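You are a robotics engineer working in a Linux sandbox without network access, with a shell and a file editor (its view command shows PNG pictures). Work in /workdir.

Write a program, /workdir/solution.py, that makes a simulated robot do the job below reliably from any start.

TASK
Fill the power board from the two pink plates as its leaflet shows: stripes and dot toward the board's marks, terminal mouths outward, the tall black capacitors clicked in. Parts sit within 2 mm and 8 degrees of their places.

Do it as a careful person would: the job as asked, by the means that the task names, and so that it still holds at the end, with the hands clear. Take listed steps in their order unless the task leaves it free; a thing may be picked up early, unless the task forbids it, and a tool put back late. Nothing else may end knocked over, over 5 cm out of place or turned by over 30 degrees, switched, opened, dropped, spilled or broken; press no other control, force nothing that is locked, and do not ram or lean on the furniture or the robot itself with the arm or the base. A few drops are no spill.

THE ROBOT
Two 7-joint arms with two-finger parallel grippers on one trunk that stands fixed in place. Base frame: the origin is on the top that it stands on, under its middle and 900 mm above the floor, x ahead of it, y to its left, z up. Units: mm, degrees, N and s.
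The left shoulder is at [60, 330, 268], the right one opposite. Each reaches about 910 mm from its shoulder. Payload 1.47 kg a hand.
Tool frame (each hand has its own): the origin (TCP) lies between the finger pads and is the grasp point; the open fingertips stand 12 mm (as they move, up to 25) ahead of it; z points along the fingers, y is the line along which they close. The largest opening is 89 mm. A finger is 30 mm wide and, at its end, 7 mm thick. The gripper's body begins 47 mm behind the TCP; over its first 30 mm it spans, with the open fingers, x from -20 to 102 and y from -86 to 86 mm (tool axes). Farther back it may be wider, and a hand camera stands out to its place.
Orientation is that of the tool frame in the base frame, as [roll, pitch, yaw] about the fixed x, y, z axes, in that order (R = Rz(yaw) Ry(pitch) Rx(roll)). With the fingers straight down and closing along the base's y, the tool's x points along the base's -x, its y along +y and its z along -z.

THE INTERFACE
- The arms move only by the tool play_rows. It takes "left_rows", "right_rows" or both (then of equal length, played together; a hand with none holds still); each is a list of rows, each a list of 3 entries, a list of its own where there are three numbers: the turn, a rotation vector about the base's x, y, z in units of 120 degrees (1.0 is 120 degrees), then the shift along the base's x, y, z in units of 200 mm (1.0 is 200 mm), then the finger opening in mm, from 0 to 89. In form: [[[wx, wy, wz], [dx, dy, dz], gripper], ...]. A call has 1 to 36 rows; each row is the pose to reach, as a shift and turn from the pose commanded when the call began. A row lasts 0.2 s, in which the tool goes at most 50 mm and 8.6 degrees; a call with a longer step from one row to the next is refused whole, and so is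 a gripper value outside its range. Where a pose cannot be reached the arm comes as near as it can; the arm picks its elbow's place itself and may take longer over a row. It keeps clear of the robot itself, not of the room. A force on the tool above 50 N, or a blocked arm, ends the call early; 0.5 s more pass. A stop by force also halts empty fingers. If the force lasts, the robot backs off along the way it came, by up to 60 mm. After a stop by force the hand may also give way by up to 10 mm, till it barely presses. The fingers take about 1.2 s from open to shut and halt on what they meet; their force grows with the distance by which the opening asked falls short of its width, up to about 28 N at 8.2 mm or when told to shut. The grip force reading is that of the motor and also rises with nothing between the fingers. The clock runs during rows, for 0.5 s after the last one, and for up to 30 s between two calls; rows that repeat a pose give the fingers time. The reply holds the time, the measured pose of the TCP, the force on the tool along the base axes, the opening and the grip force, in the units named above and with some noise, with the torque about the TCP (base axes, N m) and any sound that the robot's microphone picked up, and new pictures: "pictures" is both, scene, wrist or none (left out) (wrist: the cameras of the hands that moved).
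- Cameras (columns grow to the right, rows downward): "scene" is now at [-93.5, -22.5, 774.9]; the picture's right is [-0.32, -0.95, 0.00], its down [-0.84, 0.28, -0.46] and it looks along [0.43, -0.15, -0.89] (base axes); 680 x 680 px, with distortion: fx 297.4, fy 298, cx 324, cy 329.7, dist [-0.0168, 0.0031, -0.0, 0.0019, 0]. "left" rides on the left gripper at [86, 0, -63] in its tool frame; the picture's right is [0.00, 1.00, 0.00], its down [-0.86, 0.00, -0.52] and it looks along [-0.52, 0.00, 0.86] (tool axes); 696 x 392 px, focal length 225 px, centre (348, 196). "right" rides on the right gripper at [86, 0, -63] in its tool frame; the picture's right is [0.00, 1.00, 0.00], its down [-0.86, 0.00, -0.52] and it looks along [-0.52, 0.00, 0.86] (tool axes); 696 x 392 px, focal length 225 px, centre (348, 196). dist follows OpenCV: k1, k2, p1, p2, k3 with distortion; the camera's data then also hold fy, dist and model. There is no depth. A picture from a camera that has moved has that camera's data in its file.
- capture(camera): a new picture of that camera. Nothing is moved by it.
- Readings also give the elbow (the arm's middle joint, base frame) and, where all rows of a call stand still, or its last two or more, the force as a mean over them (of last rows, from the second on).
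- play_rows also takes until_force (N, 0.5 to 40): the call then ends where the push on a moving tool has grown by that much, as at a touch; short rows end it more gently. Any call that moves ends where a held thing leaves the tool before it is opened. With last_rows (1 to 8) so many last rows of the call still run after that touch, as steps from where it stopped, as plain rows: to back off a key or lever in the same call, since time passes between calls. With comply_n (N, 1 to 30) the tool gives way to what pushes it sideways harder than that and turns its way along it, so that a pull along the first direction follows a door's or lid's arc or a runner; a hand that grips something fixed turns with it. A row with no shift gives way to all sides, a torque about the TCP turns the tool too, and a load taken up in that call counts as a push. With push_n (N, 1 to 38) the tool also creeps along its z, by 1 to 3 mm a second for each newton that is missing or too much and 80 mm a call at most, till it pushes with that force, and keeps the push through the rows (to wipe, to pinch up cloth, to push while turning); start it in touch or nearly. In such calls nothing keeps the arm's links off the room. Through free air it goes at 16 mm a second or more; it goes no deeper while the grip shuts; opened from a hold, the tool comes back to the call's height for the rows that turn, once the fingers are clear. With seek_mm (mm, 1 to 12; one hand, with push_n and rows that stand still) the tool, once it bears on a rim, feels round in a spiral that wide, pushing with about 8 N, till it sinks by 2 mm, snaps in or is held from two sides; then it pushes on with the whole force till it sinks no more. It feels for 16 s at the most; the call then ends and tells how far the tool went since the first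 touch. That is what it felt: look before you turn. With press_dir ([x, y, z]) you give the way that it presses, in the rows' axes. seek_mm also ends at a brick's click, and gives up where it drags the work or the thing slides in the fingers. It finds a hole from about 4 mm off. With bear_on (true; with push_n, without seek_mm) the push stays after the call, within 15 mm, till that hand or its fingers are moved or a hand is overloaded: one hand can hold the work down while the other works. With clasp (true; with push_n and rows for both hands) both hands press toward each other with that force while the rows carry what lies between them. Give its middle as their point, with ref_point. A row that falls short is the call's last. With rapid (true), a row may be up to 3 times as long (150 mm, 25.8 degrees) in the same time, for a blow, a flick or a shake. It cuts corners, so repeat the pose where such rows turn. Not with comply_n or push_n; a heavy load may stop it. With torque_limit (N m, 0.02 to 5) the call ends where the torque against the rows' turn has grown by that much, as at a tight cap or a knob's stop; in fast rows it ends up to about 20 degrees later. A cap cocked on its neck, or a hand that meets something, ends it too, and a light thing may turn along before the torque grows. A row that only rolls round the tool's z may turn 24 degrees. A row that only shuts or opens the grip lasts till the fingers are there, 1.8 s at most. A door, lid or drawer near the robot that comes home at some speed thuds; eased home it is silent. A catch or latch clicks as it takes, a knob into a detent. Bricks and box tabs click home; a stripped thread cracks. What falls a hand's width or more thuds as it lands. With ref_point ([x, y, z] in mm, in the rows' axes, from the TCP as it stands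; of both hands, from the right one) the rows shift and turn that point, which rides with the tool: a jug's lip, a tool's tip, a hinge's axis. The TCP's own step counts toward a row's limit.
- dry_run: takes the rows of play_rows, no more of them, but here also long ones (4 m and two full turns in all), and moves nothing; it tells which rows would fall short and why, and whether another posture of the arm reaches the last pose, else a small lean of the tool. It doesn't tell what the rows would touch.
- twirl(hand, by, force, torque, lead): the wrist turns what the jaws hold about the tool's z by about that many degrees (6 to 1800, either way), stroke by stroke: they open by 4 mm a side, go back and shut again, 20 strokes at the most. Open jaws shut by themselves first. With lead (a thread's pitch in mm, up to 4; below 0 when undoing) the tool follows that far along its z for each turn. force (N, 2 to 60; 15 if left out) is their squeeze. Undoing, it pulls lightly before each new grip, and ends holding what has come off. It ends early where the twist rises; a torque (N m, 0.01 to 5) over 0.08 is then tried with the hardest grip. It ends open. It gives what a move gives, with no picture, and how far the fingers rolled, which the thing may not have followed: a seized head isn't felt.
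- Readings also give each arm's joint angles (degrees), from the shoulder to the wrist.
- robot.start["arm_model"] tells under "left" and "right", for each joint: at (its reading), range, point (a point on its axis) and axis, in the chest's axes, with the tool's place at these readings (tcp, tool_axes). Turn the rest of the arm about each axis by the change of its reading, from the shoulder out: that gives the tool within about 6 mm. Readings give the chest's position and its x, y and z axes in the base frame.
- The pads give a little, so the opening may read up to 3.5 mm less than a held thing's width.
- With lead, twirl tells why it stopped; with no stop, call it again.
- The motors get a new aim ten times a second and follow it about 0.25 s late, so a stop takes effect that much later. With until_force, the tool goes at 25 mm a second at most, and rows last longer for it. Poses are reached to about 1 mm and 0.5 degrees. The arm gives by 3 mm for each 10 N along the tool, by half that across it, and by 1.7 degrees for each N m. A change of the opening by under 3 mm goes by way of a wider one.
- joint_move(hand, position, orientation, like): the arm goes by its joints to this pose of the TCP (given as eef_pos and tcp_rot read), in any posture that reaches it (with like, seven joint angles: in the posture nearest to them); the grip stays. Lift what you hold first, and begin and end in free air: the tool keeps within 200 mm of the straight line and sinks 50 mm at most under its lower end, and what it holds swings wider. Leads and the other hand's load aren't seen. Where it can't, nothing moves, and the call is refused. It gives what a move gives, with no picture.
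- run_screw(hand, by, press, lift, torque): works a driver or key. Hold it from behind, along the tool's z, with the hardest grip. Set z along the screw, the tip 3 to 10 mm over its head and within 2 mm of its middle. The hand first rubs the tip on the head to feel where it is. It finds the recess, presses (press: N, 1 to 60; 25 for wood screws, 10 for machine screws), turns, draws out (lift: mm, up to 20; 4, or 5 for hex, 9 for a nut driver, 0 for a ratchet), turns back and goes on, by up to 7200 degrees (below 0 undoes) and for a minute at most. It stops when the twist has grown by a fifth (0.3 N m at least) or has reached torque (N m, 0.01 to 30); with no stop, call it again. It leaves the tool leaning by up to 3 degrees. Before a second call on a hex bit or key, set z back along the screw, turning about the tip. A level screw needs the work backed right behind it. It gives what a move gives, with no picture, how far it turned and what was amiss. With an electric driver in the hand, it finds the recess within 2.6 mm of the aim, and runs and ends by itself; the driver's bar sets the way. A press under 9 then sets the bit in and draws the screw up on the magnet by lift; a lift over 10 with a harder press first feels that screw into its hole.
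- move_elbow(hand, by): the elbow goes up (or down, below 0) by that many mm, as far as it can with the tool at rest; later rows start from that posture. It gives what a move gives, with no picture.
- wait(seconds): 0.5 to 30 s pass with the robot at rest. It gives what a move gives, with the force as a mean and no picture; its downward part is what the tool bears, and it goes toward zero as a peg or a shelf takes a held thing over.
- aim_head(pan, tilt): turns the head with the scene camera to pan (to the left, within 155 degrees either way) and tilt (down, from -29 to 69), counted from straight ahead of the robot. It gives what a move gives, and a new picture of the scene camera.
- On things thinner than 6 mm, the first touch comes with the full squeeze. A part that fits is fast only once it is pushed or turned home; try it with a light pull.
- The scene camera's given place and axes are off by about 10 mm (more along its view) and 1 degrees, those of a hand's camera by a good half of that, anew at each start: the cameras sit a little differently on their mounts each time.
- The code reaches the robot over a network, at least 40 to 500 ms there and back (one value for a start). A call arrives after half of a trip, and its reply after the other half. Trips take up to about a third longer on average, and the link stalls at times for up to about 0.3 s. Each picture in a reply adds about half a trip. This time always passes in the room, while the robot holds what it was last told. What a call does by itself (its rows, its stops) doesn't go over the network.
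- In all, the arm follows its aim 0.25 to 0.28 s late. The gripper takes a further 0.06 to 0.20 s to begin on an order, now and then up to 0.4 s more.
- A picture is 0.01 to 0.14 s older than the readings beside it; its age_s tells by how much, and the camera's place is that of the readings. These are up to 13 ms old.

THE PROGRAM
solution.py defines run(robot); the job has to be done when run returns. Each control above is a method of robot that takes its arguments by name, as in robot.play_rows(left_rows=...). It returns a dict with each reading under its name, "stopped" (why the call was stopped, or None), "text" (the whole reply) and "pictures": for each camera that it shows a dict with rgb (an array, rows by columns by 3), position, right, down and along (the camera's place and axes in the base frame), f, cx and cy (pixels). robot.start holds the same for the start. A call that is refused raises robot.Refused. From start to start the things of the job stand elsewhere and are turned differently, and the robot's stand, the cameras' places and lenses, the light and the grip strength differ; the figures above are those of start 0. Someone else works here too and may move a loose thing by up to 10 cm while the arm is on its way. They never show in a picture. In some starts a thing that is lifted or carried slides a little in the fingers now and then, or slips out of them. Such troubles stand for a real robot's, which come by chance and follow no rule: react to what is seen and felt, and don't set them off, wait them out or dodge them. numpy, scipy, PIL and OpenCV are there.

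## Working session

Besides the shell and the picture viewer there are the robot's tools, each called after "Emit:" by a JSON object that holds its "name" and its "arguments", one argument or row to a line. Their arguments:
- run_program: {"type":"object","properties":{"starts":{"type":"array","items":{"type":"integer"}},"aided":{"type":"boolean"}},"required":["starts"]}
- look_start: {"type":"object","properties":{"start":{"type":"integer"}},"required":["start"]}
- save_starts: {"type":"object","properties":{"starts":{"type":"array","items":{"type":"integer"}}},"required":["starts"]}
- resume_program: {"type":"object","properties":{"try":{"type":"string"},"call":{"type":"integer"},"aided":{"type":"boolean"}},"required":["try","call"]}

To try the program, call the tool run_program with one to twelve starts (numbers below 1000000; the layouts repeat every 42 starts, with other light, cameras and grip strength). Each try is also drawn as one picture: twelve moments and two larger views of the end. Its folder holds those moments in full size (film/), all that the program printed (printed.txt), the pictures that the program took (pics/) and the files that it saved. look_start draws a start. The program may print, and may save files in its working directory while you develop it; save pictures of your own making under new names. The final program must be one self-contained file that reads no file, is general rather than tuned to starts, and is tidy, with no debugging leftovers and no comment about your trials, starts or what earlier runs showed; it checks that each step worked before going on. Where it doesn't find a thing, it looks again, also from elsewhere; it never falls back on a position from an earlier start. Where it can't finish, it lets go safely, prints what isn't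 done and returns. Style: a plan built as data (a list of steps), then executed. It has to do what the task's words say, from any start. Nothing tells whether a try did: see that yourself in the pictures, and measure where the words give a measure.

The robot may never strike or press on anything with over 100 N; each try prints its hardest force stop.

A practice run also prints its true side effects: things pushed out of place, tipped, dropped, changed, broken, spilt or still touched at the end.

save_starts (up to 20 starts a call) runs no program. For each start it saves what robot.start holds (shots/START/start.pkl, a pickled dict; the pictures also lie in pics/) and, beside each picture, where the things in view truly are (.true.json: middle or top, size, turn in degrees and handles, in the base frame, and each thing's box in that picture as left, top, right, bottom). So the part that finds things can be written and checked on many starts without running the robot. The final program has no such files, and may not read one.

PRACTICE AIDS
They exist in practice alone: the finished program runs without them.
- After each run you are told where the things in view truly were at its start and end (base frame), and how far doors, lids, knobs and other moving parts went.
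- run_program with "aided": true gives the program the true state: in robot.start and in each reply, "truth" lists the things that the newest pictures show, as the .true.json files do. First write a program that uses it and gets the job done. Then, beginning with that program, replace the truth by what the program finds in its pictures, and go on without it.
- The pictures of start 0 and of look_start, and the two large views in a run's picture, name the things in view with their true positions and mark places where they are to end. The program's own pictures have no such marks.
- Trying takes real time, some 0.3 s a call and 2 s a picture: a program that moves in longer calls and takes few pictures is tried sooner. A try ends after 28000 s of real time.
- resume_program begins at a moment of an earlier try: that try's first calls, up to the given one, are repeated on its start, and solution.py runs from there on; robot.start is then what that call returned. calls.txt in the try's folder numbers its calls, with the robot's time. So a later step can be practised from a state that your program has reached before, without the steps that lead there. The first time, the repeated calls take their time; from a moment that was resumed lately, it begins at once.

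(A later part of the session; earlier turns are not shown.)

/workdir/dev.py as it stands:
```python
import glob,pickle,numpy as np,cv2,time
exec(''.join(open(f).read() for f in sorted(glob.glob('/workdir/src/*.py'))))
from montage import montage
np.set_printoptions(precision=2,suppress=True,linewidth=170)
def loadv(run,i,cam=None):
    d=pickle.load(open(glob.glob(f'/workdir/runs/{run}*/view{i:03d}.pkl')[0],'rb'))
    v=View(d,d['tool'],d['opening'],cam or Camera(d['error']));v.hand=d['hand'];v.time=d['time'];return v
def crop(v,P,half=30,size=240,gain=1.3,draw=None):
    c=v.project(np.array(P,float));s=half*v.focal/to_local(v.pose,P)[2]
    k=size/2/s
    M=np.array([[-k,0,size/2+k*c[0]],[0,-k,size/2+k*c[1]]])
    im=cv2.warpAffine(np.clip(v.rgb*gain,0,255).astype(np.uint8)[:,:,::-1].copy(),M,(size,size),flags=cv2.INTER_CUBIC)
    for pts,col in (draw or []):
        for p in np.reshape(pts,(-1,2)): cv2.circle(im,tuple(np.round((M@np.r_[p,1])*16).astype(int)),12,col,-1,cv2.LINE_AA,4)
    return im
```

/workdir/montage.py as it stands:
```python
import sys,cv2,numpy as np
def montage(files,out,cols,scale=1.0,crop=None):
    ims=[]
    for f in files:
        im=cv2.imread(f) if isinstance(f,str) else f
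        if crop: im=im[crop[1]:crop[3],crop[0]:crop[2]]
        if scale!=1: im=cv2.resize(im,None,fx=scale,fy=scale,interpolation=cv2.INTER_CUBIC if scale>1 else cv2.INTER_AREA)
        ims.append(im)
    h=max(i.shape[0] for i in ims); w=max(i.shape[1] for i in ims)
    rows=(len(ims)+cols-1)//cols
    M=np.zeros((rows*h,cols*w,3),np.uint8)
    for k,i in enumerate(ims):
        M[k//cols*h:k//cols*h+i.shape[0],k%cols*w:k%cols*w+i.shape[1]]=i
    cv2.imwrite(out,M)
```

Emit:
{"name": "run_program", "arguments": {
  "starts": [14,24,30,33,12,23,7,40],
  "aided": true
}}

```text
start 14: the program ran to its end; ended at 100 s after 54 calls; force stops 0; side effects: none; picture: runs/011_start14/film.png
truly, at the start (base frame, mm): solder pallet middle [330.0, -189.0, 12.0], turned -87.0 degrees; potted transformer middle [429.0, 114.0, 25.0], turned -25.0 degrees; finned regulator middle [397.0, 50.0, 27.0], turned -115.0 degrees; ring choke middle [381.0, 137.0, 24.0], turned -115.0 degrees; bridge rectifier middle [350.0, 72.0, 14.0], turned -25.0 degrees; film capacitor middle [339.0, 157.0, 18.0], turned -115.0 degrees; film capacitor middle [308.0, 92.0, 18.0], turned -25.0 degrees; mains terminal middle [281.0, 142.0, 18.0], turned -115.0 degrees; filter capacitor middle [307.0, -377.0, 21.0], turned -92.0 degrees; filter capacitor middle [306.0, -425.0, 21.0], turned 88.0 degrees; filter capacitor middle [304.0, -473.0, 21.0], turned 178.0 degrees; upright fuse holder middle [210.0, -471.0, 21.0], turned -2.0 degrees; output relay middle [259.0, -386.0, 19.0], turned 88.0 degrees; output relay middle [257.0, -456.0, 19.0], turned -92.0 degrees; output terminal middle [213.0, -375.0, 18.0], turned -92.0 degrees; output terminal middle [212.0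, -423.0, 18.0], turned 88.0 degrees
truly, at the end (base frame, mm): solder pallet middle [330.0, -189.0, 12.0], turned -87.0 degrees; potted transformer middle [429.0, 114.0, 25.0], turned -25.0 degrees; finned regulator middle [397.0, 50.0, 27.0], turned -115.0 degrees; ring choke middle [381.0, 137.0, 24.0], turned -115.0 degrees; bridge rectifier middle [350.0, 72.0, 14.0], turned -25.0 degrees; film capacitor middle [339.0, 157.0, 18.0], turned -115.0 degrees; film capacitor middle [308.0, 92.0, 18.0], turned -25.0 degrees; mains terminal middle [281.0, 142.0, 18.0], turned -115.0 degrees; filter capacitor middle [307.0, -377.0, 21.0], turned -92.0 degrees; filter capacitor middle [306.0, -425.0, 21.0], turned 88.0 degrees; filter capacitor middle [304.0, -473.0, 21.0], turned 178.0 degrees; upright fuse holder middle [210.0, -471.0, 21.0], turned -2.0 degrees; output relay middle [259.0, -386.0, 19.0], turned 88.0 degrees; output relay middle [257.0, -456.0, 19.0], turned -92.0 degrees; output terminal middle [213.0, -375.0, 18.0], turned -92.0 degrees; output terminal middle [212.0, -423.0, 18.0], turned 88.0 degrees
.2 107.1 106.3] q [ 13  -9  27 148  -1  41 101] F [-0.9  0.7  0.3] g 89.0 0.1  
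    VIEW 6
@ plate 60 7
    l 38.7 [301.1 151.  169.8] q [ 38 -30  -1 155  -1  55 -87] F [-0.6 -0.4 -0.7] g 89.0 0.1  
    l 40.1 [351.2 112.9 106.6] q [ 51  -9 -17 149   4  40 -89] F [-0.5  0.1 -0.3] g 89.0 0.1  
    VIEW 7
@ plate -60 8
    l 41.9 [300.8 151.3 170.5] q [ 37 -30   0 155   0  56 -89] F [-0.4  0.1 -0.6] g 89.0 0.0  
    l 47.7 [298.6 148.  169.4] q [ 36 -30   2 155   1  55 159] F [-0.1  0.2 -0.3] g 89.0 0.1  
    l 49.1 [351.5 107.5 106.2] q [ 35  -5   4 144  -2  46 160] F [ 0.2 -0.2 -0.4] g 89.0 0.1  
    VIEW 8
    l 50.9 [298.6 148.3 169.7] q [ 36 -30   1 155   0  55 159] F [-0.2 -0.2 -1. ] g 89.0 0.0  
    l 53.6 [329.9 450.7 260.4] q [-20 -36  -3 143  -2  73  68] F [-0.6  0.4  0.2] g 89.0 0.1  
@ over 0 9
    r 55.4 [ 297.3 -329.3  255.4] q [-112  -38   87  117 -158  -93  -40] F [0.4 0.7 0.4] g 88.7 0.0  
    VIEW 9
@ board 0 10
    r 58.4 [ 334.  -266.2  316. ] q [ -30   -6   22  113 -158  -82  -20] F [0.8 0.2 0.1] g 88.7 0.1  
    r 60.9 [ 346.7 -189.2  146. ] q [  51   27  -40  110 -158  -71    0] F [-0.3  0.3  0.2] g 88.7 0.0  
    VIEW 10
@ board 90 11
    r 63.7 [ 329.5 -180.1  110.1] q [  92   26  -69  125 -160  -51  -79] F [-0.5  0.3  0. ] g 88.7 0.0  
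    VIEW 11
@ board -100 12
    r 68.5 [ 328.7 -193.8  101.3] q [  83   11  -67  134 -157  -41   99] F [ 0.9  0.2 -0.3] g 88.7 0.0  
    VIEW 12
@ board 160 13
    r 72.3 [ 326.7 -149.5  157. ] q [  20   -5    0  135 -159  -40  -25] F [-0.3  0.3  0.8] g 88.7 0.2  
    r 75.7 [ 325.1 -186.9  119.1] q [ -61  -21   84  136 -159  -40 -151] F [-0.4 -0.2 -0.3] g 88.7 0.2  
    VIEW 13
@ plate 0 14
    r 77.7 [ 288.4 -206.6  230.2] q [ -39  -22   52  130 -161  -66 -148] F [ 0.  -0.8 -0.3] g 88.7 0.0  
    r 80.9 [ 314.9 -423.7  110.2] q [  33   38  -62  119 -158  -67  -43] F [0.5 0.1 0.3] g 88.7 0.2  
    VIEW 14
@ plate 120 15
    r 83.5 [ 329.4 -392.1  187.9] q [ -29    7   -4  124 -158  -67  -43] F [-0.4  0.5 -0.8] g 88.7 0.0  
    r 85.7 [ 303.9 -419.4  230. ] q [ -89  -23   53  130 -160  -66  -42] F [-0.1  0.3  0.5] g 88.7 0.1  
    r 89.0 [ 282.6 -420.4  106.2] q [ -86  -16   58  147 -163  -39 -161] F [ 0.4  0.7 -0.2] g 88.7 0.0  
    VIEW 15
@ plate -120 16
    r 94.8 [ 282.4 -425.9  106.5] q [-102  -10   66  144 -159  -42   68] F [ 0.4  0.  -0.4] g 88.7 0.1  
    VIEW 16
@ plate 60 17
    r 99.5 [ 285.3 -421.1  106.7] q [-105  -18   78  143 -161  -43 -102] F [ 0.8 -0.6 -0.4] g 88.7 0.1  
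    VIEW 17

start 24: the program ran to its end; ended at 106 s after 52 calls; force stops 0; side effects: none; picture: runs/011_start24/film.png
truly, at the start (base frame, mm): solder pallet middle [274.0, -204.0, 12.0], turned -87.0 degrees; potted transformer middle [321.0, 84.0, 25.0], turned 4.0 degrees; finned regulator middle [324.0, 12.0, 27.0], turned -86.0 degrees; ring choke middle [267.0, 80.0, 24.0], turned -86.0 degrees; bridge rectifier middle [272.0, 8.0, 14.0], turned 4.0 degrees; film capacitor middle [221.0, 77.0, 18.0], turned -86.0 degrees; film capacitor middle [227.0, 5.0, 18.0], turned 4.0 degrees; mains terminal middle [178.0, 35.0, 18.0], turned -86.0 degrees; filter capacitor middle [249.0, -388.0, 21.0], turned -88.0 degrees; filter capacitor middle [251.0, -436.0, 21.0], turned 92.0 degrees; filter capacitor middle [253.0, -484.0, 21.0], turned -178.0 degrees; upright fuse holder middle [159.0, -488.0, 21.0], turned 2.0 degrees; output relay middle [201.0, -400.0, 19.0], turned 92.0 degrees; output relay middle [204.0, -470.0, 19.0], turned -88.0 degrees; output terminal middle [155.0, -392.0, 18.0], turned -88.0 degrees; output terminal middle [157.0, -440.0, 18.0], turned 92.0 degrees
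truly, at the end (base frame, mm): solder pallet middle [274.0, -204.0, 12.0], turned -87.0 degrees; potted transformer middle [321.0, 84.0, 25.0], turned 4.0 degrees; finned regulator middle [324.0, 12.0, 27.0], turned -86.0 degrees; ring choke middle [267.0, 80.0, 24.0], turned -86.0 degrees; bridge rectifier middle [272.0, 8.0, 14.0], turned 4.0 degrees; film capacitor middle [221.0, 77.0, 18.0], turned -86.0 degrees; film capacitor middle [227.0, 5.0, 18.0], turned 4.0 degrees; mains terminal middle [178.0, 35.0, 18.0], turned -86.0 degrees; filter capacitor middle [249.0, -388.0, 21.0], turned -88.0 degrees; filter capacitor middle [251.0, -436.0, 21.0], turned 92.0 degrees; filter capacitor middle [253.0, -484.0, 21.0], turned -178.0 degrees; upright fuse holder middle [159.0, -488.0, 21.0], turned 2.0 degrees; output relay middle [201.0, -400.0, 19.0], turned 92.0 degrees; output relay middle [204.0, -470.0, 19.0], turned -88.0 degrees; output terminal middle [155.0, -392.0, 18.0], turned -88.0 degrees; output terminal middle [157.0, -440.0, 18.0], turned 92.0 degrees
 [-0.6 -0.1  0.3] g 88.8 0.0  
    VIEW 5
@ plate 120 6
    l 36.2 [244.4  93.8 320.6] q [  52  -35    0  133    0   82 -131] F [-0.7 -0.3  0.5] g 88.8 0.0  
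    l 39.7 [252.   44.7 107.1] q [ 57 -16  -1 157   0  34  -5] F [ 1.2 -0.3  0.6] g 88.8 0.0  
    VIEW 6
@ plate -120 7
    l 43.7 [252.6  39.8 107.2] q [ 41 -11  18 150  -2  43 120] F [-0.7  0.7 -0.8] g 88.8 0.1  
    VIEW 7
@ plate 60 8
    l 48.9 [255.5  44.9 107. ] q [ 64 -14 -11 154   4  38 -69] F [ 0.6 -0.3 -0.5] g 88.8 0.1  
    VIEW 8
    l 53.1 [329.4 450.3 259.6] q [-20 -36  -4 144  -2  72  68] F [-0.5 -0.2  0.5] g 88.8 0.0  
@ over 0 9
    r 55.0 [ 297.3 -329.2  255.6] q [-112  -38   87  117 -158  -92  -39] F [ 0.  -0.6  0. ] g 88.8 0.0  
    VIEW 9
@ board 0 10
    r 58.3 [ 308.1 -261.3  298.2] q [ -23  -10   16  120 -158  -79  -20] F [ 0.  -0.5  0.3] g 88.8 0.0  
    r 61.0 [ 290.2 -204.2  146.5] q [  66   18  -52  124 -160  -66    1] F [0.9 0.  0.8] g 88.8 0.0  
    VIEW 10
@ board 90 11
    r 64.2 [ 274.2 -195.   109.9] q [ 115   25  -88  137 -158  -49  -79] F [-0.2  0.7  0. ] g 88.8 0.0  
    VIEW 11
@ board -100 12
    r 67.3 [ 254.6 -156.8  165. ] q [  45    1  -24  133 -158  -58  -79] F [ 0.2  0.9 -0.5] g 88.8 0.1  
    r 69.9 [ 280.4 -191.9  229.9] q [ -37  -23   54  129 -160  -66  -77] F [0.2 0.1 0.9] g 88.8 0.0  
    r 74.5 [ 272.8 -208.8  101.4] q [ -44  -11   61  146 -158  -40  100] F [ 0.2 -1.   0.2] g 88.8 0.0  
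    VIEW 12
@ board 160 13
    r 80.9 [ 269.7 -202.3  119.6] q [ -33  -24   60  147 -160  -40 -149] F [0.4 0.9 0.5] g 88.8 0.1  
    VIEW 13
@ plate 0 14
    r 84.5 [ 289.8 -451.1  229.7] q [ -97  -23   53  130 -160  -66  -51] F [-0.2 -0.6  0.3] g 88.8 0.0  
    r 86.8 [ 297.8 -403.   164.6] q [ -29    7  -10  130 -158  -65  -52] F [-0.3  0.3  0.6] g 88.8 0.1  
    r 89.2 [ 261.2 -435.2  110.8] q [  40   36  -73  130 -158  -63  -51] F [ 0.   0.2 -0.5] g 88.8 0.0  
    VIEW 14
@ plate 120 15
    r 91.8 [ 254.6 -383.2   91.7] q [   6   19  -43  137 -155  -58    2] F [ 1.2  0.  -0.3] g 88.8 0.1  
    r 93.9 [ 278.2 -365.3  128.3] q [ -23    2  -17  144 -151  -54   56] F [-0.1 -0.1  0.1] g 88.8 0.0  
    r 97.0 [ 227.5 -433.1  106.6] q [ -98  -33   50  158 -144  -45  162] F [ 0.3  0.7 -0.3] g 88.8 0.1  
    VIEW 15
@ plate -120 16
    r 100.6 [ 227.6 -437.9  106.7] q [ -86  -14   38  152 -160  -43   56] F [0.  0.1 0.2] g 88.8 0.0  
    VIEW 16
@ plate 60 17
    r 105.6 [ 230.6 -433.   106.4] q [ -97  -26   58  153 -155  -44 -120] F [0.4 0.1 0.8] g 88.8 0.1  
    VIEW 17

start 30: the program ran to its end; ended at 92 s after 51 calls; force stops 0; side effects: none; picture: runs/011_start30/film.png
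truly, at the start (base frame, mm): solder pallet middle [327.0, -215.0, 12.0], turned -80.0 degrees; potted transformer middle [405.0, 100.0, 25.0], turned -3.0 degrees; finned regulator middle [400.0, 29.0, 27.0], turned -93.0 degrees; ring choke middle [351.0, 103.0, 24.0], turned -93.0 degrees; bridge rectifier middle [348.0, 31.0, 14.0], turned -3.0 degrees; film capacitor middle [305.0, 105.0, 18.0], turned -93.0 degrees; film capacitor middle [302.0, 33.0, 18.0], turned -3.0 degrees; mains terminal middle [258.0, 69.0, 18.0], turned -93.0 degrees; filter capacitor middle [341.0, -418.0, 21.0], turned -96.0 degrees; filter capacitor middle [336.0, -465.0, 21.0], turned 84.0 degrees; filter capacitor middle [330.0, -513.0, 21.0], turned 174.0 degrees; upright fuse holder middle [237.0, -503.0, 21.0], turned -6.0 degrees; output relay middle [292.0, -422.0, 19.0], turned 84.0 degrees; output relay middle [285.0, -492.0, 19.0], turned -96.0 degrees; output terminal middle [248.0, -407.0, 18.0], turned -96.0 degrees; output terminal middle [242.0, -455.0, 18.0], turned 84.0 degrees
truly, at the end (base frame, mm): solder pallet middle [327.0, -215.0, 12.0], turned -80.0 degrees; potted transformer middle [405.0, 100.0, 25.0], turned -3.0 degrees; finned regulator middle [400.0, 29.0, 27.0], turned -93.0 degrees; ring choke middle [351.0, 103.0, 24.0], turned -93.0 degrees; bridge rectifier middle [348.0, 31.0, 14.0], turned -3.0 degrees; film capacitor middle [305.0, 105.0, 18.0], turned -93.0 degrees; film capacitor middle [302.0, 33.0, 18.0], turned -3.0 degrees; mains terminal middle [258.0, 69.0, 18.0], turned -93.0 degrees; filter capacitor middle [341.0, -418.0, 21.0], turned -96.0 degrees; filter capacitor middle [336.0, -465.0, 21.0], turned 84.0 degrees;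 filter capacitor middle [330.0, -513.0, 21.0], turned 174.0 degrees; upright fuse holder middle [237.0, -503.0, 21.0], turned -6.0 degrees; output relay middle [292.0, -422.0, 19.0], turned 84.0 degrees; output relay middle [285.0, -492.0, 19.0], turned -96.0 degrees; output terminal middle [248.0, -407.0, 18.0], turned -96.0 degrees; output terminal middle [242.0, -455.0, 18.0], turned 84.0 degrees
.2 [274.4 121.  169.3] q [ 42 -30   2 155   1  55 106] F [-0.1  0.4 -1.3] g 88.8 0.0  
    l 32.6 [334.5  68.7 106.9] q [ 67  -7 -25 146   3  39 -81] F [-0.4  0.2  0.2] g 88.8 0.1  
    VIEW 7
@ plate -60 8
    l 34.2 [277.3 123.3 169.9] q [ 44 -30   0 155   0  55 -81] F [-0.5  0.2 -0.7] g 88.8 0.1  
    l 39.8 [334.9  63.8 106.5] q [ 10  -2  35 140   0  47 164] F [0.1 0.8 0.1] g 88.8 0.1  
    VIEW 8
    l 41.5 [275.6 121.5 169.6] q [ 41 -30   3 155   2  55 163] F [-0.3 -0.6 -0.6] g 88.8 0.0  
    l 44.1 [330.1 450.2 260. ] q [-20 -36  -3 144  -2  73  68] F [-0.5  1.1 -1.2] g 88.8 0.0  
@ over 0 9
    r 46.4 [ 296.6 -330.8  255.6] q [-112  -38   86  117 -158  -92  -40] F [ 0.3 -0.3 -0.2] g 88.9 0.0  
    VIEW 9
@ board 0 10
    r 49.7 [ 330.2 -276.4  310.6] q [ -29   -6   19  115 -158  -82  -22] F [-0.1  0.5 -0.3] g 88.9 0.0  
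    r 52.1 [ 343.7 -214.9  146.2] q [  51   26  -43  113 -159  -70   -3] F [-0.1 -0.4 -0.2] g 88.9 0.1  
    VIEW 10
@ board 90 11
    r 54.6 [ 326.9 -206.   110.1] q [  94   25  -74  129 -161  -50  -83] F [-0.4 -0.3 -0.2] g 88.9 0.0  
    VIEW 11
@ board -100 12
    r 59.0 [ 326.6 -220.4  101.6] q [  86   10  -74  137 -158  -41   95] F [ 1.   0.3 -0.1] g 88.9 0.2  
    VIEW 12
@ board 160 13
    r 62.4 [ 322.9 -177.5  145.4] q [  20   -5   -5  138 -159  -40  -30] F [0.4 0.1 0.2] g 88.9 0.0  
    r 65.6 [ 322.  -213.4  119.1] q [ -55  -19   75  140 -161  -39 -154] F [-0.5  0.3  0.2] g 88.9 0.1  
    VIEW 13
@ plate 0 14
    r 68.7 [ 332.7 -455.1  170.4] q [-122  -18   85  128 -158  -56  -45] F [-0.5  0.2 -0.3] g 88.9 0.2  
    r 71.0 [ 366.1 -430.5  182.6] q [ -49   12   13  118 -158  -63  -45] F [0.3 0.1 0.5] g 88.9 0.1  
    r 73.1 [ 345.8 -460.5  110.7] q [  21   41  -54  108 -160  -70  -44] F [ 0.3  0.2 -0.5] g 88.9 0.1  
    VIEW 14
@ plate 120 15
    r 75.4 [ 365.7 -430.5  180.9] q [ -48   12   12  118 -159  -63  -44] F [ 0.4 -0.4 -0.1] g 88.9 0.0  
    r 77.6 [ 332.8 -454.5  169.8] q [-122  -18   85  128 -158  -56  -45] F [-0.3 -0.5 -0.2] g 88.9 0.0  
    r 80.8 [ 312.9 -457.9  106.7] q [-119  -12   88  138 -165  -39 -162] F [-0.3  0.3  0. ] g 88.9 0.2  
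    VIEW 15
@ plate -120 16
    r 84.0 [ 332.4 -438.4  125.9] q [ -61    0   25  136 -161  -42  -49] F [-0.2 -0.5  0. ] g 88.9 0.1  
    r 87.0 [ 312.3 -463.8  107.3] q [  31   11  -71  135 -157  -45   64] F [ 0.4 -0.6  0.1] g 88.9 0.2  
    VIEW 16
@ plate 60 17
    r 91.4 [ 314.9 -458.2  107.3] q [  51   22  -85  135 -155  -46 -112] F [0.1 0.4 0.9] g 88.9 0.0  
    VIEW 17

start 33: the program ran to its end; ended at 87 s after 50 calls; force stops 0; side effects: none; picture: runs/011_start33/film.png
truly, at the start (base frame, mm): solder pallet middle [338.0, -190.0, 12.0], turned -93.0 degrees; potted transformer middle [283.0, 149.0, 25.0], turned 33.0 degrees; finned regulator middle [320.0, 88.0, 27.0], turned -57.0 degrees; ring choke middle [238.0, 120.0, 24.0], turned -57.0 degrees; bridge rectifier middle [277.0, 60.0, 14.0], turned 33.0 degrees; film capacitor middle [199.0, 95.0, 18.0], turned -57.0 degrees; film capacitor middle [238.0, 35.0, 18.0], turned 33.0 degrees; mains terminal middle [181.0, 38.0, 18.0], turned -57.0 degrees; filter capacitor middle [275.0, -384.0, 21.0], turned -94.0 degrees; filter capacitor middle [272.0, -432.0, 21.0], turned 86.0 degrees; filter capacitor middle [269.0, -480.0, 21.0], turned 176.0 degrees; upright fuse holder middle [175.0, -474.0, 21.0], turned -4.0 degrees; output relay middle [227.0, -391.0, 19.0], turned 86.0 degrees; output relay middle [222.0, -461.0, 19.0], turned -94.0 degrees; output terminal middle [181.0, -378.0, 18.0], turned -94.0 degrees; output terminal middle [178.0, -426.0, 18.0], turned 86.0 degrees
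truly, at the end (base frame, mm): solder pallet middle [338.0, -190.0, 12.0], turned -93.0 degrees; potted transformer middle [283.0, 149.0, 25.0], turned 33.0 degrees; finned regulator middle [320.0, 88.0, 27.0], turned -57.0 degrees; ring choke middle [238.0, 120.0, 24.0], turned -57.0 degrees; bridge rectifier middle [277.0, 60.0, 14.0], turned 33.0 degrees; film capacitor middle [199.0, 95.0, 18.0], turned -57.0 degrees; film capacitor middle [238.0, 35.0, 18.0], turned 33.0 degrees; mains terminal middle [181.0, 38.0, 18.0], turned -57.0 degrees; filter capacitor middle [275.0, -384.0, 21.0], turned -94.0 degrees; filter capacitor middle [272.0, -432.0, 21.0], turned 86.0 degrees; filter capacitor middle [269.0, -480.0, 21.0], turned 176.0 degrees; upright fuse holder middle [175.0, -474.0, 21.0], turned -4.0 degrees; output relay middle [227.0, -391.0, 19.0], turned 86.0 degrees; output relay middle [222.0, -461.0, 19.0], turned -94.0 degrees; output terminal middle [181.0, -378.0, 18.0], turned -94.0 degrees; output terminal middle [178.0, -426.0, 18.0], turned 86.0 degrees
88.5 0.0  
    VIEW 4
@ plate 0 5
    l 24.6 [199.6  64.5 170.4] q [ 60 -30   2 155   1  55  44] F [-0.3  0.   0. ] g 88.5 0.0  
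    l 28.9 [276.2  80.4 110.6] q [ 126  -18  -86  139   -1   61 -135] F [-0.5 -0.1 -0.2] g 88.5 0.0  
    VIEW 5
@ plate 120 6
    l 32.4 [242.6  82.8 106.3] q [ 53 -24   1 164   1  35  -8] F [ 0.5 -0.3  0.6] g 88.5 0.0  
    VIEW 6
@ plate -120 7
    l 35.8 [242.9  77.6 106.9] q [ 40 -18  17 157   2  43 115] F [-0.2  0.3 -0.2] g 88.5 0.1  
    VIEW 7
@ plate 60 8
    l 40.4 [245.5  82.5 107.2] q [ 65 -22 -16 160  -2  39 -68] F [-0.8 -0.3 -0.4] g 88.5 0.2  
    VIEW 8
    l 44.1 [329.8 449.9 260.2] q [-19 -36  -4 144  -2  72  68] F [ 0.2 -0.1  0.7] g 88.5 0.1  
@ over 0 9
    r 45.6 [ 297.3 -329.4  255.8] q [-112  -38   87  117 -158  -93  -39] F [0.6 0.  0.5] g 88.7 0.0  
    VIEW 9
@ board 0 10
    r 48.2 [ 337.3 -267.7  318. ] q [ -29   -5   22  112 -158  -82  -20] F [-0.5 -0.2  0. ] g 88.7 0.1  
    r 50.5 [ 354.6 -190.3  145.9] q [  49   28  -38  108 -158  -71    0] F [ 0.4 -0.6  0.4] g 88.7 0.1  
    VIEW 10
@ board 90 11
    r 53.1 [ 338.2 -181.1  110. ] q [  89   26  -66  124 -161  -51  -78] F [-0.1  0.5 -1.1] g 88.7 0.0  
    VIEW 11
@ board -100 12
    r 57.6 [ 337.  -195.1  101.2] q [  75   12  -60  133 -158  -42   99] F [0.3 0.8 0.6] g 88.7 0.0  
    VIEW 12
@ board 160 13
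    r 61.0 [ 337.6 -152.6  161.7] q [  14   -4    5  134 -159  -41  -26] F [-0.6  1.   0.5] g 88.7 0.2  
    r 64.3 [ 332.9 -188.6  118.9] q [ -65  -20   87  135 -160  -40 -151] F [-0.3  0.8  0.7] g 88.7 0.0  
    VIEW 13
@ plate 0 14
    r 66.1 [ 290.9 -210.6  230.3] q [ -40  -22   53  129 -161  -66 -149] F [ 0.  -0.1 -0.6] g 88.7 0.0  
    r 68.1 [ 313.8 -281.6  170.1] q [  -2    7   -8  128 -159  -65  -98] F [-0.1  0.3 -0.2] g 88.7 0.0  
    r 70.1 [ 281.8 -429.3  110.9] q [  37   36  -68  126 -158  -64  -47] F [-0.9  0.   0.6] g 88.7 0.1  
    VIEW 14
@ plate 120 15
    r 72.5 [ 311.7 -397.7  177.5] q [ -28    6   -8  128 -158  -65  -47] F [-0.1 -0.9  0.9] g 88.7 0.0  
    r 74.5 [ 296.8 -436.3  229.5] q [ -93  -23   53  130 -160  -66  -45] F [-0.1 -0.4 -0.2] g 88.7 0.1  
    r 77.6 [ 249.  -426.3  106.1] q [ -68  -17   37  152 -168  -38 -161] F [-0.2 -0.1 -0.3] g 88.7 0.0  
    VIEW 15
@ plate -120 16
    r 82.9 [ 248.7 -431.8  106.6] q [ -91  -13   48  149 -158  -43   60] F [-0.9 -0.2 -0.3] g 88.7 0.0  
    VIEW 16
@ plate 60 17
    r 87.3 [ 252.1 -426.8  106.9] q [ -95  -21   62  149 -160  -43 -110] F [ 0.  -0.2  0.5] g 88.7 0.0  
    VIEW 17

start 12: the program ran to its end; ended at 105 s after 51 calls; force stops 0; side effects: none; picture: runs/011_start12/film.png
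truly, at the start (base frame, mm): solder pallet middle [325.0, -206.0, 12.0], turned -83.0 degrees; potted transformer middle [351.0, 100.0, 25.0], turned -5.0 degrees; finned regulator middle [343.0, 29.0, 27.0], turned -95.0 degrees; ring choke middle [297.0, 104.0, 24.0], turned -95.0 degrees; bridge rectifier middle [292.0, 33.0, 14.0], turned -5.0 degrees; film capacitor middle [252.0, 108.0, 18.0], turned -95.0 degrees; film capacitor middle [246.0, 36.0, 18.0], turned -5.0 degrees; mains terminal middle [203.0, 74.0, 18.0], turned -95.0 degrees; filter capacitor middle [231.0, -419.0, 21.0], turned -89.0 degrees; filter capacitor middle [233.0, -467.0, 21.0], turned 91.0 degrees; filter capacitor middle [234.0, -515.0, 21.0], turned -179.0 degrees; upright fuse holder middle [140.0, -517.0, 21.0], turned 1.0 degrees; output relay middle [184.0, -430.0, 19.0], turned 91.0 degrees; output relay middle [185.0, -500.0, 19.0], turned -89.0 degrees; output terminal middle [137.0, -421.0, 18.0], turned -89.0 degrees; output terminal middle [139.0, -469.0, 18.0], turned 91.0 degrees
truly, at the end (base frame, mm): solder pallet middle [325.0, -206.0, 12.0], turned -83.0 degrees; potted transformer middle [351.0, 100.0, 25.0], turned -5.0 degrees; finned regulator middle [343.0, 29.0, 27.0], turned -95.0 degrees; ring choke middle [297.0, 104.0, 24.0], turned -95.0 degrees; bridge rectifier middle [292.0, 33.0, 14.0], turned -5.0 degrees; film capacitor middle [252.0, 108.0, 18.0], turned -95.0 degrees; film capacitor middle [246.0, 36.0, 18.0], turned -5.0 degrees; mains terminal middle [203.0, 74.0, 18.0], turned -95.0 degrees; filter capacitor middle [231.0, -419.0, 21.0], turned -89.0 degrees; filter capacitor middle [233.0, -467.0, 21.0], turned 91.0 degrees;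 filter capacitor middle [234.0, -515.0, 21.0], turned -179.0 degrees; upright fuse holder middle [140.0, -517.0, 21.0], turned 1.0 degrees; output relay middle [184.0, -430.0, 19.0], turned 91.0 degrees; output relay middle [185.0, -500.0, 19.0], turned -89.0 degrees; output terminal middle [137.0, -421.0, 18.0], turned -89.0 degrees; output terminal middle [139.0, -469.0, 18.0], turned 91.0 degrees
-0.1  0.3 -0.6] g 89.0 0.1  
    l 34.4 [309.3  69.  110.8] q [ -34   15   74  132    2   63 -140] F [-0.3 -0.7  0. ] g 89.0 0.0  
    VIEW 5
@ plate 120 6
    l 37.7 [239.6 142.5 229.8] q [  47  -44   -1  153   -1   71 -140] F [-0.1  1.4 -1. ] g 89.0 0.1  
    l 41.2 [276.2  71.9 106.6] q [ 47 -17   3 158   3  34 -13] F [-0.2  0.2 -0.2] g 89.0 0.2  
    VIEW 6
@ plate -120 7
    l 45.2 [276.9  66.9 106.6] q [ 26 -13  28 151   2  43 111] F [ 0.3 -0.8 -0.6] g 89.0 0.2  
    VIEW 7
@ plate 60 8
    l 50.5 [279.3  72.2 106.8] q [ 65 -15 -19 155   0  38 -72] F [-0.8 -0.2  0.4] g 89.0 0.0  
    VIEW 8
    l 54.9 [329.9 449.9 260. ] q [-20 -36  -3 144  -2  72  68] F [ 0.   0.1 -0.8] g 89.0 0.1  
@ over 0 9
    r 56.6 [ 297.2 -329.8  255.5] q [-112  -38   87  117 -158  -93  -40] F [-0.6 -0.6  0.5] g 89.2 0.1  
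    VIEW 9
@ board 0 10
    r 59.9 [ 330.5 -272.6  311.9] q [ -31   -7   24  114 -159  -81  -20] F [0.1 0.2 0.1] g 89.2 0.0  
    r 62.5 [ 342.  -206.3  146. ] q [  48   24  -38  112 -161  -70    0] F [0.4 0.2 0.5] g 89.2 0.0  
    VIEW 10
@ board 90 11
    r 65.7 [ 325.3 -197.4  110.3] q [  95   26  -74  128 -159  -50  -82] F [-0.7  0.3 -0.6] g 89.2 0.0  
    VIEW 11
@ board -100 12
    r 70.8 [ 324.2 -210.9  101.1] q [  87   11  -75  136 -157  -41   95] F [ 0.1 -0.4  0.7] g 89.2 0.2  
    VIEW 12
@ board 160 13
    r 74.9 [ 319.6 -165.5  149. ] q [  22   -5   -6  138 -158  -40  -30] F [-0.7  0.1 -0.3] g 89.2 0.1  
    r 78.4 [ 320.6 -204.4  119.3] q [ -57  -20   78  139 -159  -40 -154] F [ 0.3  0.7 -0.2] g 89.2 0.0  
    VIEW 13
@ plate 0 14
    r 81.7 [ 347.2 -156.   196.6] q [   7    1    9  124 -158  -54 -154] F [-0.9  1.1 -0.1] g 89.2 0.0  
    r 84.3 [ 383.9 -173.4  230.1] q [  86   20  -75  108 -159  -68 -151] F [ 0.8 -0.5  0.2] g 89.2 0.0  
    r 87.3 [ 242.2 -465.9  110.5] q [  35   35  -74  131 -160  -61  -55] F [ 0.3  0.1 -0.4] g 89.2 0.0  
    VIEW 14
@ plate 120 15
    r 91.1 [ 279.2 -448.4  165.7] q [ -38    6  -11  130 -160  -64   54] F [-0.9 -0.6  0.7] g 89.2 0.0  
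    r 94.3 [ 254.5 -502.4  229.3] q [-114  -24   55  130 -158  -66  164] F [-1.2  0.   0.5] g 89.2 0.2  
    r 95.9 [ 209.7 -462.8  106.5] q [-106  -30   49  158 -146  -43  155] F [0.1 0.3 1.6] g 89.2 0.1  
    VIEW 15
@ plate -120 16
    r 99.6 [ 209.6 -468.3  106.7] q [-105  -14   47  150 -159  -44   45] F [-0.3  0.   0.1] g 89.2 0.0  
    VIEW 16
@ plate 60 17
    r 104.5 [ 212.5 -462.7  106.2] q [-101  -23   54  152 -159  -42 -124] F [ 0.5 -0.7 -0.1] g 89.2 0.1  
    VIEW 17

start 23: the program ran to its end; ended at 99 s after 51 calls; force stops 0; side effects: none; picture: runs/011_start23/film.png
truly, at the start (base frame, mm): solder pallet middle [293.0, -217.0, 12.0], turned -107.0 degrees; potted transformer middle [402.0, 77.0, 25.0], turned -16.0 degrees; finned regulator middle [380.0, 9.0, 27.0], turned -106.0 degrees; ring choke middle [350.0, 92.0, 24.0], turned -106.0 degrees; bridge rectifier middle [330.0, 23.0, 14.0], turned -16.0 degrees; film capacitor middle [306.0, 105.0, 18.0], turned -106.0 degrees; film capacitor middle [286.0, 36.0, 18.0], turned -16.0 degrees; mains terminal middle [251.0, 81.0, 18.0], turned -106.0 degrees; filter capacitor middle [328.0, -419.0, 21.0], turned -84.0 degrees; filter capacitor middle [333.0, -467.0, 21.0], turned 96.0 degrees; filter capacitor middle [338.0, -515.0, 21.0], turned -174.0 degrees; upright fuse holder middle [244.0, -525.0, 21.0], turned 6.0 degrees; output relay middle [281.0, -434.0, 19.0], turned 96.0 degrees; output relay middle [288.0, -504.0, 19.0], turned -84.0 degrees; output terminal middle [234.0, -429.0, 18.0], turned -84.0 degrees; output terminal middle [239.0, -477.0, 18.0], turned 96.0 degrees
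truly, at the end (base frame, mm): solder pallet middle [293.0, -217.0, 12.0], turned -107.0 degrees; potted transformer middle [402.0, 77.0, 25.0], turned -16.0 degrees; finned regulator middle [380.0, 9.0, 27.0], turned -106.0 degrees; ring choke middle [350.0, 92.0, 24.0], turned -106.0 degrees; bridge rectifier middle [330.0, 23.0, 14.0], turned -16.0 degrees; film capacitor middle [306.0, 105.0, 18.0], turned -106.0 degrees; film capacitor middle [286.0, 36.0, 18.0], turned -16.0 degrees; mains terminal middle [251.0, 81.0, 18.0], turned -106.0 degrees; filter capacitor middle [328.0, -419.0, 21.0], turned -84.0 degrees; filter capacitor middle [333.0, -467.0, 21.0], turned 96.0 degrees; filter capacitor middle [338.0, -515.0, 21.0], turned -174.0 degrees; upright fuse holder middle [244.0, -525.0, 21.0], turned 6.0 degrees; output relay middle [281.0, -434.0, 19.0], turned 96.0 degrees; output relay middle [288.0, -504.0, 19.0], turned -84.0 degrees; output terminal middle [234.0, -429.0, 18.0], turned -84.0 degrees; output terminal middle [239.0, -477.0, 18.0], turned 96.0 degrees
 151   1  34 -16] F [ 0.4  0.7 -1.2] g 88.6 0.0  
    VIEW 5
@ plate -120 6
    l 31.2 [323.3  57.9 107.1] q [  6  -7  42 144   0  42 108] F [-0.3 -0.9  0.5] g 88.6 0.1  
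    VIEW 6
@ plate 60 7
    l 36.2 [325.9  62.9 106.9] q [ 58  -7 -15 147   5  39 -80] F [-0.1 -0.7 -0.2] g 88.6 0.0  
    VIEW 7
@ plate -60 8
    l 38.1 [271.9 117.3 170.1] q [ 45 -30   0 155   0  55 -81] F [-0.8  0.5 -0.3] g 88.6 0.0  
    l 43.8 [325.8  57.9 107.1] q [ -1  -4  48 141   2  47 165] F [ 0.8 -0.1 -1.2] g 88.6 0.0  
    VIEW 8
    l 46.1 [269.3 115.7 170.3] q [ 43 -30   3 155   2  55 163] F [ 0.  -0.6  1. ] g 88.6 0.1  
    l 48.9 [329.9 450.2 260.4] q [-21 -36  -3 144  -2  73  68] F [0.6 0.3 0.4] g 88.6 0.0  
@ over 0 9
    r 50.6 [ 297.7 -329.5  255.3] q [-112  -38   87  117 -158  -93  -39] F [ 0.6 -0.2 -0.2] g 88.8 0.0  
    VIEW 9
@ board 0 10
    r 53.6 [ 315.2 -268.7  301.4] q [ -23   -8   15  119 -158  -80  -21] F [ 0.2 -0.1 -0.9] g 88.8 0.2  
    r 56.2 [ 309.6 -216.8  145.9] q [  61   21  -52  121 -159  -68   -3] F [0.2 0.1 0.1] g 88.8 0.0  
    VIEW 10
@ board 90 11
    r 59.1 [ 292.6 -208.   110.1] q [ 109   25  -86  135 -159  -49  -83] F [ 0.   0.4 -0.5] g 88.8 0.0  
    VIEW 11
@ board -100 12
    r 62.0 [ 272.4 -171.   166.8] q [  35    1  -18  132 -159  -58  -83] F [0.3 0.1 0.2] g 88.8 0.0  
    r 64.4 [ 290.  -209.4  230.3] q [ -44  -25   55  130 -158  -67  -83] F [0.  0.4 0.8] g 88.8 0.1  
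    r 68.8 [ 292.2 -222.   101.3] q [ -60  -11   72  144 -157  -40   94] F [ 0.8  0.6 -0.3] g 88.8 0.0  
    VIEW 12
@ board 160 13
    r 75.0 [ 288.1 -215.5  119.3] q [ -40  -22   62  145 -160  -40 -153] F [-0.7 -0.2 -0.4] g 88.8 0.1  
    VIEW 13
@ plate 0 14
    r 76.9 [ 292.5 -213.1  229.6] q [ -40  -22   52  130 -161  -65 -150] F [-0.3 -0.5  0. ] g 88.8 0.2  
    r 80.0 [ 342.2 -467.5  110.5] q [  22   43  -58  109 -157  -70  -47] F [-0.3 -1.4  1. ] g 88.8 0.1  
    VIEW 14
@ plate 120 15
    r 83.7 [ 294.1 -443.4  229.8] q [ -95  -22   54  129 -160  -66  -45] F [-0.9 -0.4 -0.2] g 88.8 0.0  
    r 86.9 [ 309.1 -464.7  106.4] q [-120  -11   87  138 -165  -39 -164] F [-0.2 -0.7 -0.3] g 88.8 0.2  
    VIEW 15
@ plate -120 16
    r 90.5 [ 329.3 -448.7  126.4] q [ -51    0   14  136 -162  -42  -50] F [ 0.1 -0.2  0.2] g 88.8 0.1  
    r 93.7 [ 308.3 -470.4  106.7] q [  27   10  -68  135 -159  -44   64] F [-0.8  0.8  1.5] g 88.8 0.0  
    VIEW 16
@ plate 60 17
    r 98.4 [ 311.9 -464.9  106.8] q [  48   21  -84  135 -157  -45 -111] F [0.7 0.  1. ] g 88.8 0.0  
    VIEW 17

start 7: the program ran to its end; ended at 99 s after 52 calls; force stops 0; side effects: none; picture: runs/011_start7/film.png
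truly, at the start (base frame, mm): solder pallet middle [281.0, -222.0, 12.0], turned -100.0 degrees; potted transformer middle [410.0, 101.0, 25.0], turned 3.0 degrees; finned regulator middle [411.0, 29.0, 27.0], turned -87.0 degrees; ring choke middle [356.0, 98.0, 24.0], turned -87.0 degrees; bridge rectifier middle [359.0, 26.0, 14.0], turned 3.0 degrees; film capacitor middle [310.0, 96.0, 18.0], turned -87.0 degrees; film capacitor middle [313.0, 24.0, 18.0], turned 3.0 degrees; mains terminal middle [266.0, 56.0, 18.0], turned -87.0 degrees; filter capacitor middle [275.0, -429.0, 21.0], turned -82.0 degrees; filter capacitor middle [282.0, -477.0, 21.0], turned 98.0 degrees; filter capacitor middle [288.0, -524.0, 21.0], turned -172.0 degrees; upright fuse holder middle [195.0, -537.0, 21.0], turned 8.0 degrees; output relay middle [229.0, -445.0, 19.0], turned 98.0 degrees; output relay middle [238.0, -515.0, 19.0], turned -82.0 degrees; output terminal middle [182.0, -442.0, 18.0], turned -82.0 degrees; output terminal middle [188.0, -489.0, 18.0], turned 98.0 degrees
truly, at the end (base frame, mm): solder pallet middle [281.0, -222.0, 12.0], turned -100.0 degrees; potted transformer middle [410.0, 101.0, 25.0], turned 3.0 degrees; finned regulator middle [411.0, 29.0, 27.0], turned -87.0 degrees; ring choke middle [356.0, 98.0, 24.0], turned -87.0 degrees; bridge rectifier middle [359.0, 26.0, 14.0], turned 3.0 degrees; film capacitor middle [310.0, 96.0, 18.0], turned -87.0 degrees; film capacitor middle [313.0, 24.0, 18.0], turned 3.0 degrees; mains terminal middle [266.0, 56.0, 18.0], turned -87.0 degrees; filter capacitor middle [275.0, -429.0, 21.0], turned -82.0 degrees; filter capacitor middle [282.0, -477.0, 21.0], turned 98.0 degrees; filter capacitor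 middle [288.0, -524.0, 21.0], turned -172.0 degrees; upright fuse holder middle [195.0, -537.0, 21.0], turned 8.0 degrees; output relay middle [229.0, -445.0, 19.0], turned 98.0 degrees; output relay middle [238.0, -515.0, 19.0], turned -82.0 degrees; output terminal middle [182.0, -442.0, 18.0], turned -82.0 degrees; output terminal middle [188.0, -489.0, 18.0], turned 98.0 degrees
123.5 170.2] q [ 43 -30   1 155   0  55 -17] F [ 0.3 -0.2  1. ] g 88.9 0.1  
    l 32.1 [340.9  58.3 107. ] q [ 50  -3  -4 142  -7  43 112] F [1.1 0.1 0. ] g 88.9 0.0  
    VIEW 6
@ plate 60 7
    l 34.0 [275.  121.2 170.1] q [ 42 -30   2 155   1  55 110] F [ 0.4 -0.2 -0.8] g 88.9 0.0  
    l 38.7 [343.5  62.9 106.7] q [ 78  -6 -37 145   2  39 -80] F [ 0.6  0.2 -0.1] g 88.9 0.1  
    VIEW 7
@ plate -60 8
    l 44.8 [276.4 122.4 170. ] q [ 40 -30   4 155   3  56 162] F [ 0.5 -0.9 -0.3] g 88.9 0.1  
    l 47.2 [343.4  58.  106.8] q [-34  -1  78 138   0  47 164] F [ 0.4 -0.3  0.1] g 88.9 0.0  
    VIEW 8
    l 50.0 [276.4 122.2 169.5] q [ 41 -30   3 155   2  55 163] F [ 0.6  0.2 -0.1] g 88.9 0.0  
    l 52.8 [329.8 450.  260.7] q [-21 -36  -3 144  -2  73  68] F [ 0.3 -0.8  0.9] g 88.9 0.0  
@ over 0 9
    r 55.2 [ 297.3 -330.6  255.4] q [-113  -38   87  117 -158  -93  -40] F [-0.7  0.   0.2] g 88.6 0.0  
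    VIEW 9
@ board 0 10
    r 59.1 [ 309.4 -270.1  297.9] q [ -23   -9   14  120 -158  -80  -22] F [ 0.  -1.   0.3] g 88.6 0.0  
    r 61.7 [ 297.9 -221.8  146.5] q [  65   20  -55  124 -159  -67   -3] F [ 0.4  0.  -0.3] g 88.6 0.1  
    VIEW 10
@ board 90 11
    r 64.4 [ 289.  -169.7  188. ] q [   0   -3   16  131 -159  -58  -44] F [-0.1  0.7 -0.8] g 88.6 0.0  
    r 66.8 [ 280.9 -213.6  109.2] q [ -66  -26   89  138 -157  -49  -84] F [0.4 0.6 0.7] g 88.6 0.0  
    VIEW 11
@ board -100 12
    r 71.6 [ 279.6 -226.9  101.4] q [ -46  -11   59  146 -158  -40   95] F [-0.1  0.4  0.6] g 88.6 0.1  
    VIEW 12
@ board 160 13
    r 77.8 [ 275.9 -220.2  119.2] q [ -34  -23   57  148 -160  -40 -153] F [-0.5  0.3 -0.1] g 88.6 0.1  
    VIEW 13
@ plate 0 14
    r 79.8 [ 291.3 -212.   230. ] q [ -41  -22   52  130 -161  -66 -150] F [ 0.  -0.1 -0.8] g 88.6 0.1  
    r 83.0 [ 290.1 -477.9  111.1] q [  25   38  -64  120 -160  -65  -51] F [-0.4 -0.5 -0.6] g 88.6 0.0  
    VIEW 14
@ plate 120 15
    r 86.5 [ 327.6 -457.8  160.7] q [ -50   10    6  124 -159  -61   56] F [-0.1  0.  -0.1] g 88.6 0.1  
    r 89.4 [ 302.  -507.3  169.9] q [-134  -22   84  128 -154  -58  158] F [-0.1 -0.8 -0.2] g 88.6 0.1  
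    r 90.8 [ 257.4 -475.   107.1] q [-116  -27   66  149 -144  -44  161] F [ 0.3 -0.5  0. ] g 88.6 0.1  
    VIEW 15
@ plate -120 16
    r 94.3 [ 257.5 -479.8  107.1] q [-131  -12   80  142 -156  -45   50] F [ 0.9 -1.   0.3] g 88.6 0.1  
    VIEW 16
@ plate 60 17
    r 98.9 [ 260.6 -475.1  106.9] q [-119  -20   77  143 -159  -43 -118] F [-0.7 -0.6  0.2] g 88.6 0.0  
    VIEW 17

start 40: the program ran to its end; ended at 103 s after 53 calls; force stops 0; side effects: none; picture: runs/011_start40/film.png
truly, at the start (base frame, mm): solder pallet middle [281.0, -212.0, 12.0], turned -103.0 degrees; potted transformer middle [300.0, 104.0, 25.0], turned 11.0 degrees; finned regulator middle [311.0, 33.0, 27.0], turned -79.0 degrees; ring choke middle [247.0, 94.0, 24.0], turned -79.0 degrees; bridge rectifier middle [260.0, 23.0, 14.0], turned 11.0 degrees; film capacitor middle [201.0, 86.0, 18.0], turned -79.0 degrees; film capacitor middle [215.0, 15.0, 18.0], turned 11.0 degrees; mains terminal middle [163.0, 40.0, 18.0], turned -79.0 degrees; filter capacitor middle [323.0, -411.0, 21.0], turned -94.0 degrees; filter capacitor middle [319.0, -458.0, 21.0], turned 86.0 degrees; upright fuse holder middle [222.0, -499.0, 21.0], turned -4.0 degrees; output relay middle [274.0, -417.0, 19.0], turned 86.0 degrees; output relay middle [269.0, -487.0, 19.0], turned -94.0 degrees; output terminal middle [229.0, -404.0, 18.0], turned -94.0 degrees; output terminal middle [225.0, -451.0, 18.0], turned 86.0 degrees; snap-in capacitor middle [372.0, -422.0, 28.0], turned 86.0 degrees
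truly, at the end (base frame, mm): solder pallet middle [281.0, -212.0, 12.0], turned -103.0 degrees; potted transformer middle [300.0, 104.0, 25.0], turned 11.0 degrees; finned regulator middle [311.0, 33.0, 27.0], turned -79.0 degrees; ring choke middle [247.0, 94.0, 24.0], turned -79.0 degrees; bridge rectifier middle [260.0, 23.0, 14.0], turned 11.0 degrees; film capacitor middle [201.0, 86.0, 18.0], turned -79.0 degrees; film capacitor middle [215.0, 15.0, 18.0], turned 11.0 degrees; mains terminal middle [163.0, 40.0, 18.0], turned -79.0 degrees; filter capacitor middle [323.0, -411.0, 21.0], turned -94.0 degrees; filter capacitor middle [319.0, -458.0, 21.0], turned 86.0 degrees; filter capacitor middle [316.0, -506.0, 21.0], turned 176.0 degrees; upright fuse holder middle [222.0, -499.0, 21.0], turned -4.0 degrees; output relay middle [274.0, -417.0, 19.0], turned 86.0 degrees; output relay middle [269.0, -487.0, 19.0], turned -94.0 degrees; output terminal middle [229.0, -404.0, 18.0], turned -94.0 degrees; output terminal middle [225.0, -451.0, 18.0], turned 86.0 degrees
  -5] F [-0.5 -0.1  0.3] g 88.6 0.0  
    VIEW 6
@ plate -120 7
    l 38.1 [237.1  51.8 107.2] q [ 42 -14  18 153   0  43 119] F [ 0.4 -0.7  0.6] g 88.6 0.0  
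    VIEW 7
@ plate 60 8
    l 43.2 [239.9  56.9 106.9] q [ 63 -17  -9 157   3  38 -68] F [ 0.4 -0.8 -0.5] g 88.6 0.0  
    VIEW 8
    l 47.3 [330.2 450.2 260.5] q [-20 -36  -4 144  -2  73  68] F [-0.4  0.   0.6] g 88.6 0.1  
@ over 0 9
    r 49.0 [ 297.7 -329.8  255.1] q [-112  -38   86  117 -158  -93  -40] F [ 0.4 -0.4 -0.3] g 88.7 0.0  
    VIEW 9
@ board 0 10
    r 52.1 [ 310.2 -264.4  298.6] q [ -21   -8   14  120 -158  -80  -22] F [-0.6  0.6 -0.1] g 88.7 0.2  
    r 54.8 [ 297.9 -212.6  145.9] q [  66   21  -56  123 -158  -67   -3] F [ 0.3 -0.1 -1. ] g 88.7 0.0  
    VIEW 10
@ board 90 11
    r 57.6 [ 280.8 -203.6  109.7] q [ 113   24  -87  137 -160  -48  -79] F [-0.7 -0.2  0.1] g 88.7 0.0  
    VIEW 11
@ board -100 12
    r 60.6 [ 264.1 -165.8  166.3] q [  44    0  -24  133 -159  -58  -79] F [ 0.2  0.3 -0.2] g 88.7 0.0  
    r 63.1 [ 285.6 -200.6  230. ] q [ -39  -23   53  130 -160  -66  -78] F [-0.4 -0.2  1.1] g 88.7 0.0  
    r 67.4 [ 280.5 -216.9  101.5] q [ -52  -12   66  146 -156  -40   94] F [ 0.7 -0.6  0. ] g 88.7 0.0  
    VIEW 12
@ board 160 13
    r 73.4 [ 276.8 -210.   119.4] q [ -32  -22   58  146 -162  -39 -148] F [0.3 0.  0.2] g 88.7 0.0  
    VIEW 13
@ plate 0 14
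    r 76.8 [ 332.2 -455.6  169.8] q [-122  -18   85  128 -158  -56  -45] F [ 0.   0.1 -0.6] g 88.7 0.0  
    r 79.2 [ 357.8 -423.9  177.3] q [ -48   10   13  120 -159  -62  -45] F [-0.3  0.1  0.3] g 88.7 0.0  
    r 81.6 [ 328.8 -454.8  111.1] q [  24   38  -56  113 -160  -68  -44] F [ 0.3 -0.7  0.4] g 88.7 0.1  
    VIEW 14
@ plate 120 15
    r 84.3 [ 357.5 -425.1  175.1] q [ -47   11   12  120 -159  -62  -44] F [0.2 1.1 0. ] g 88.7 0.1  
    r 86.7 [ 332.1 -456.8  169.9] q [-123  -18   86  127 -158  -56  -45] F [-0.5  0.5 -0.3] g 88.7 0.0  
    r 89.9 [ 295.6 -451.9  106.8] q [-102  -11   71  142 -168  -38 -160] F [ 0.4  0.7 -0.2] g 88.7 0.1  
    VIEW 15
@ plate -120 16
    r 93.5 [ 309.4 -429.8  111.8] q [ -43   -1    7  140 -163  -41  -48] F [0.2 0.5 0.4] g 88.7 0.1  
    r 96.5 [ 295.8 -456.3  106.8] q [  46   11  -87  139 -157  -44   62] F [-0.3 -0.2 -0.4] g 88.7 0.0  
    VIEW 16
@ plate 60 17
    r 99.6 [ 328.9 -428.1  143.1] q [ -31   -4   -5  138 -159  -44  -22] F [-0.4  0.4 -0.6] g 88.7 0.1  
    r 102.3 [ 299.2 -451.4  107.2] q [-122  -20   89  138 -159  -44 -109] F [-0.4  0.5  0.1] g 88.7 0.0  
    VIEW 17
```

```bash
cd /workdir
grep -c FAIL runs/011*/printed.txt; python -c "
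from dev import *
ims=[]
for s in (14,24,30,33,12,23,7,40):
  for i in (0,5,9,15): ims.append(loadv('011_start%d'%s,i).rgb.astype(np.uint8)[:,:,::-1].copy())
montage(ims,'v/a.png',4,0.56)
"
```

```text
runs/011_start12/printed.txt:0
runs/011_start14/printed.txt:1
runs/011_start23/printed.txt:1
runs/011_start24/printed.txt:0
runs/011_start30/printed.txt:1
runs/011_start33/printed.txt:0
runs/011_start40/printed.txt:0
runs/011_start7/printed.txt:1
```

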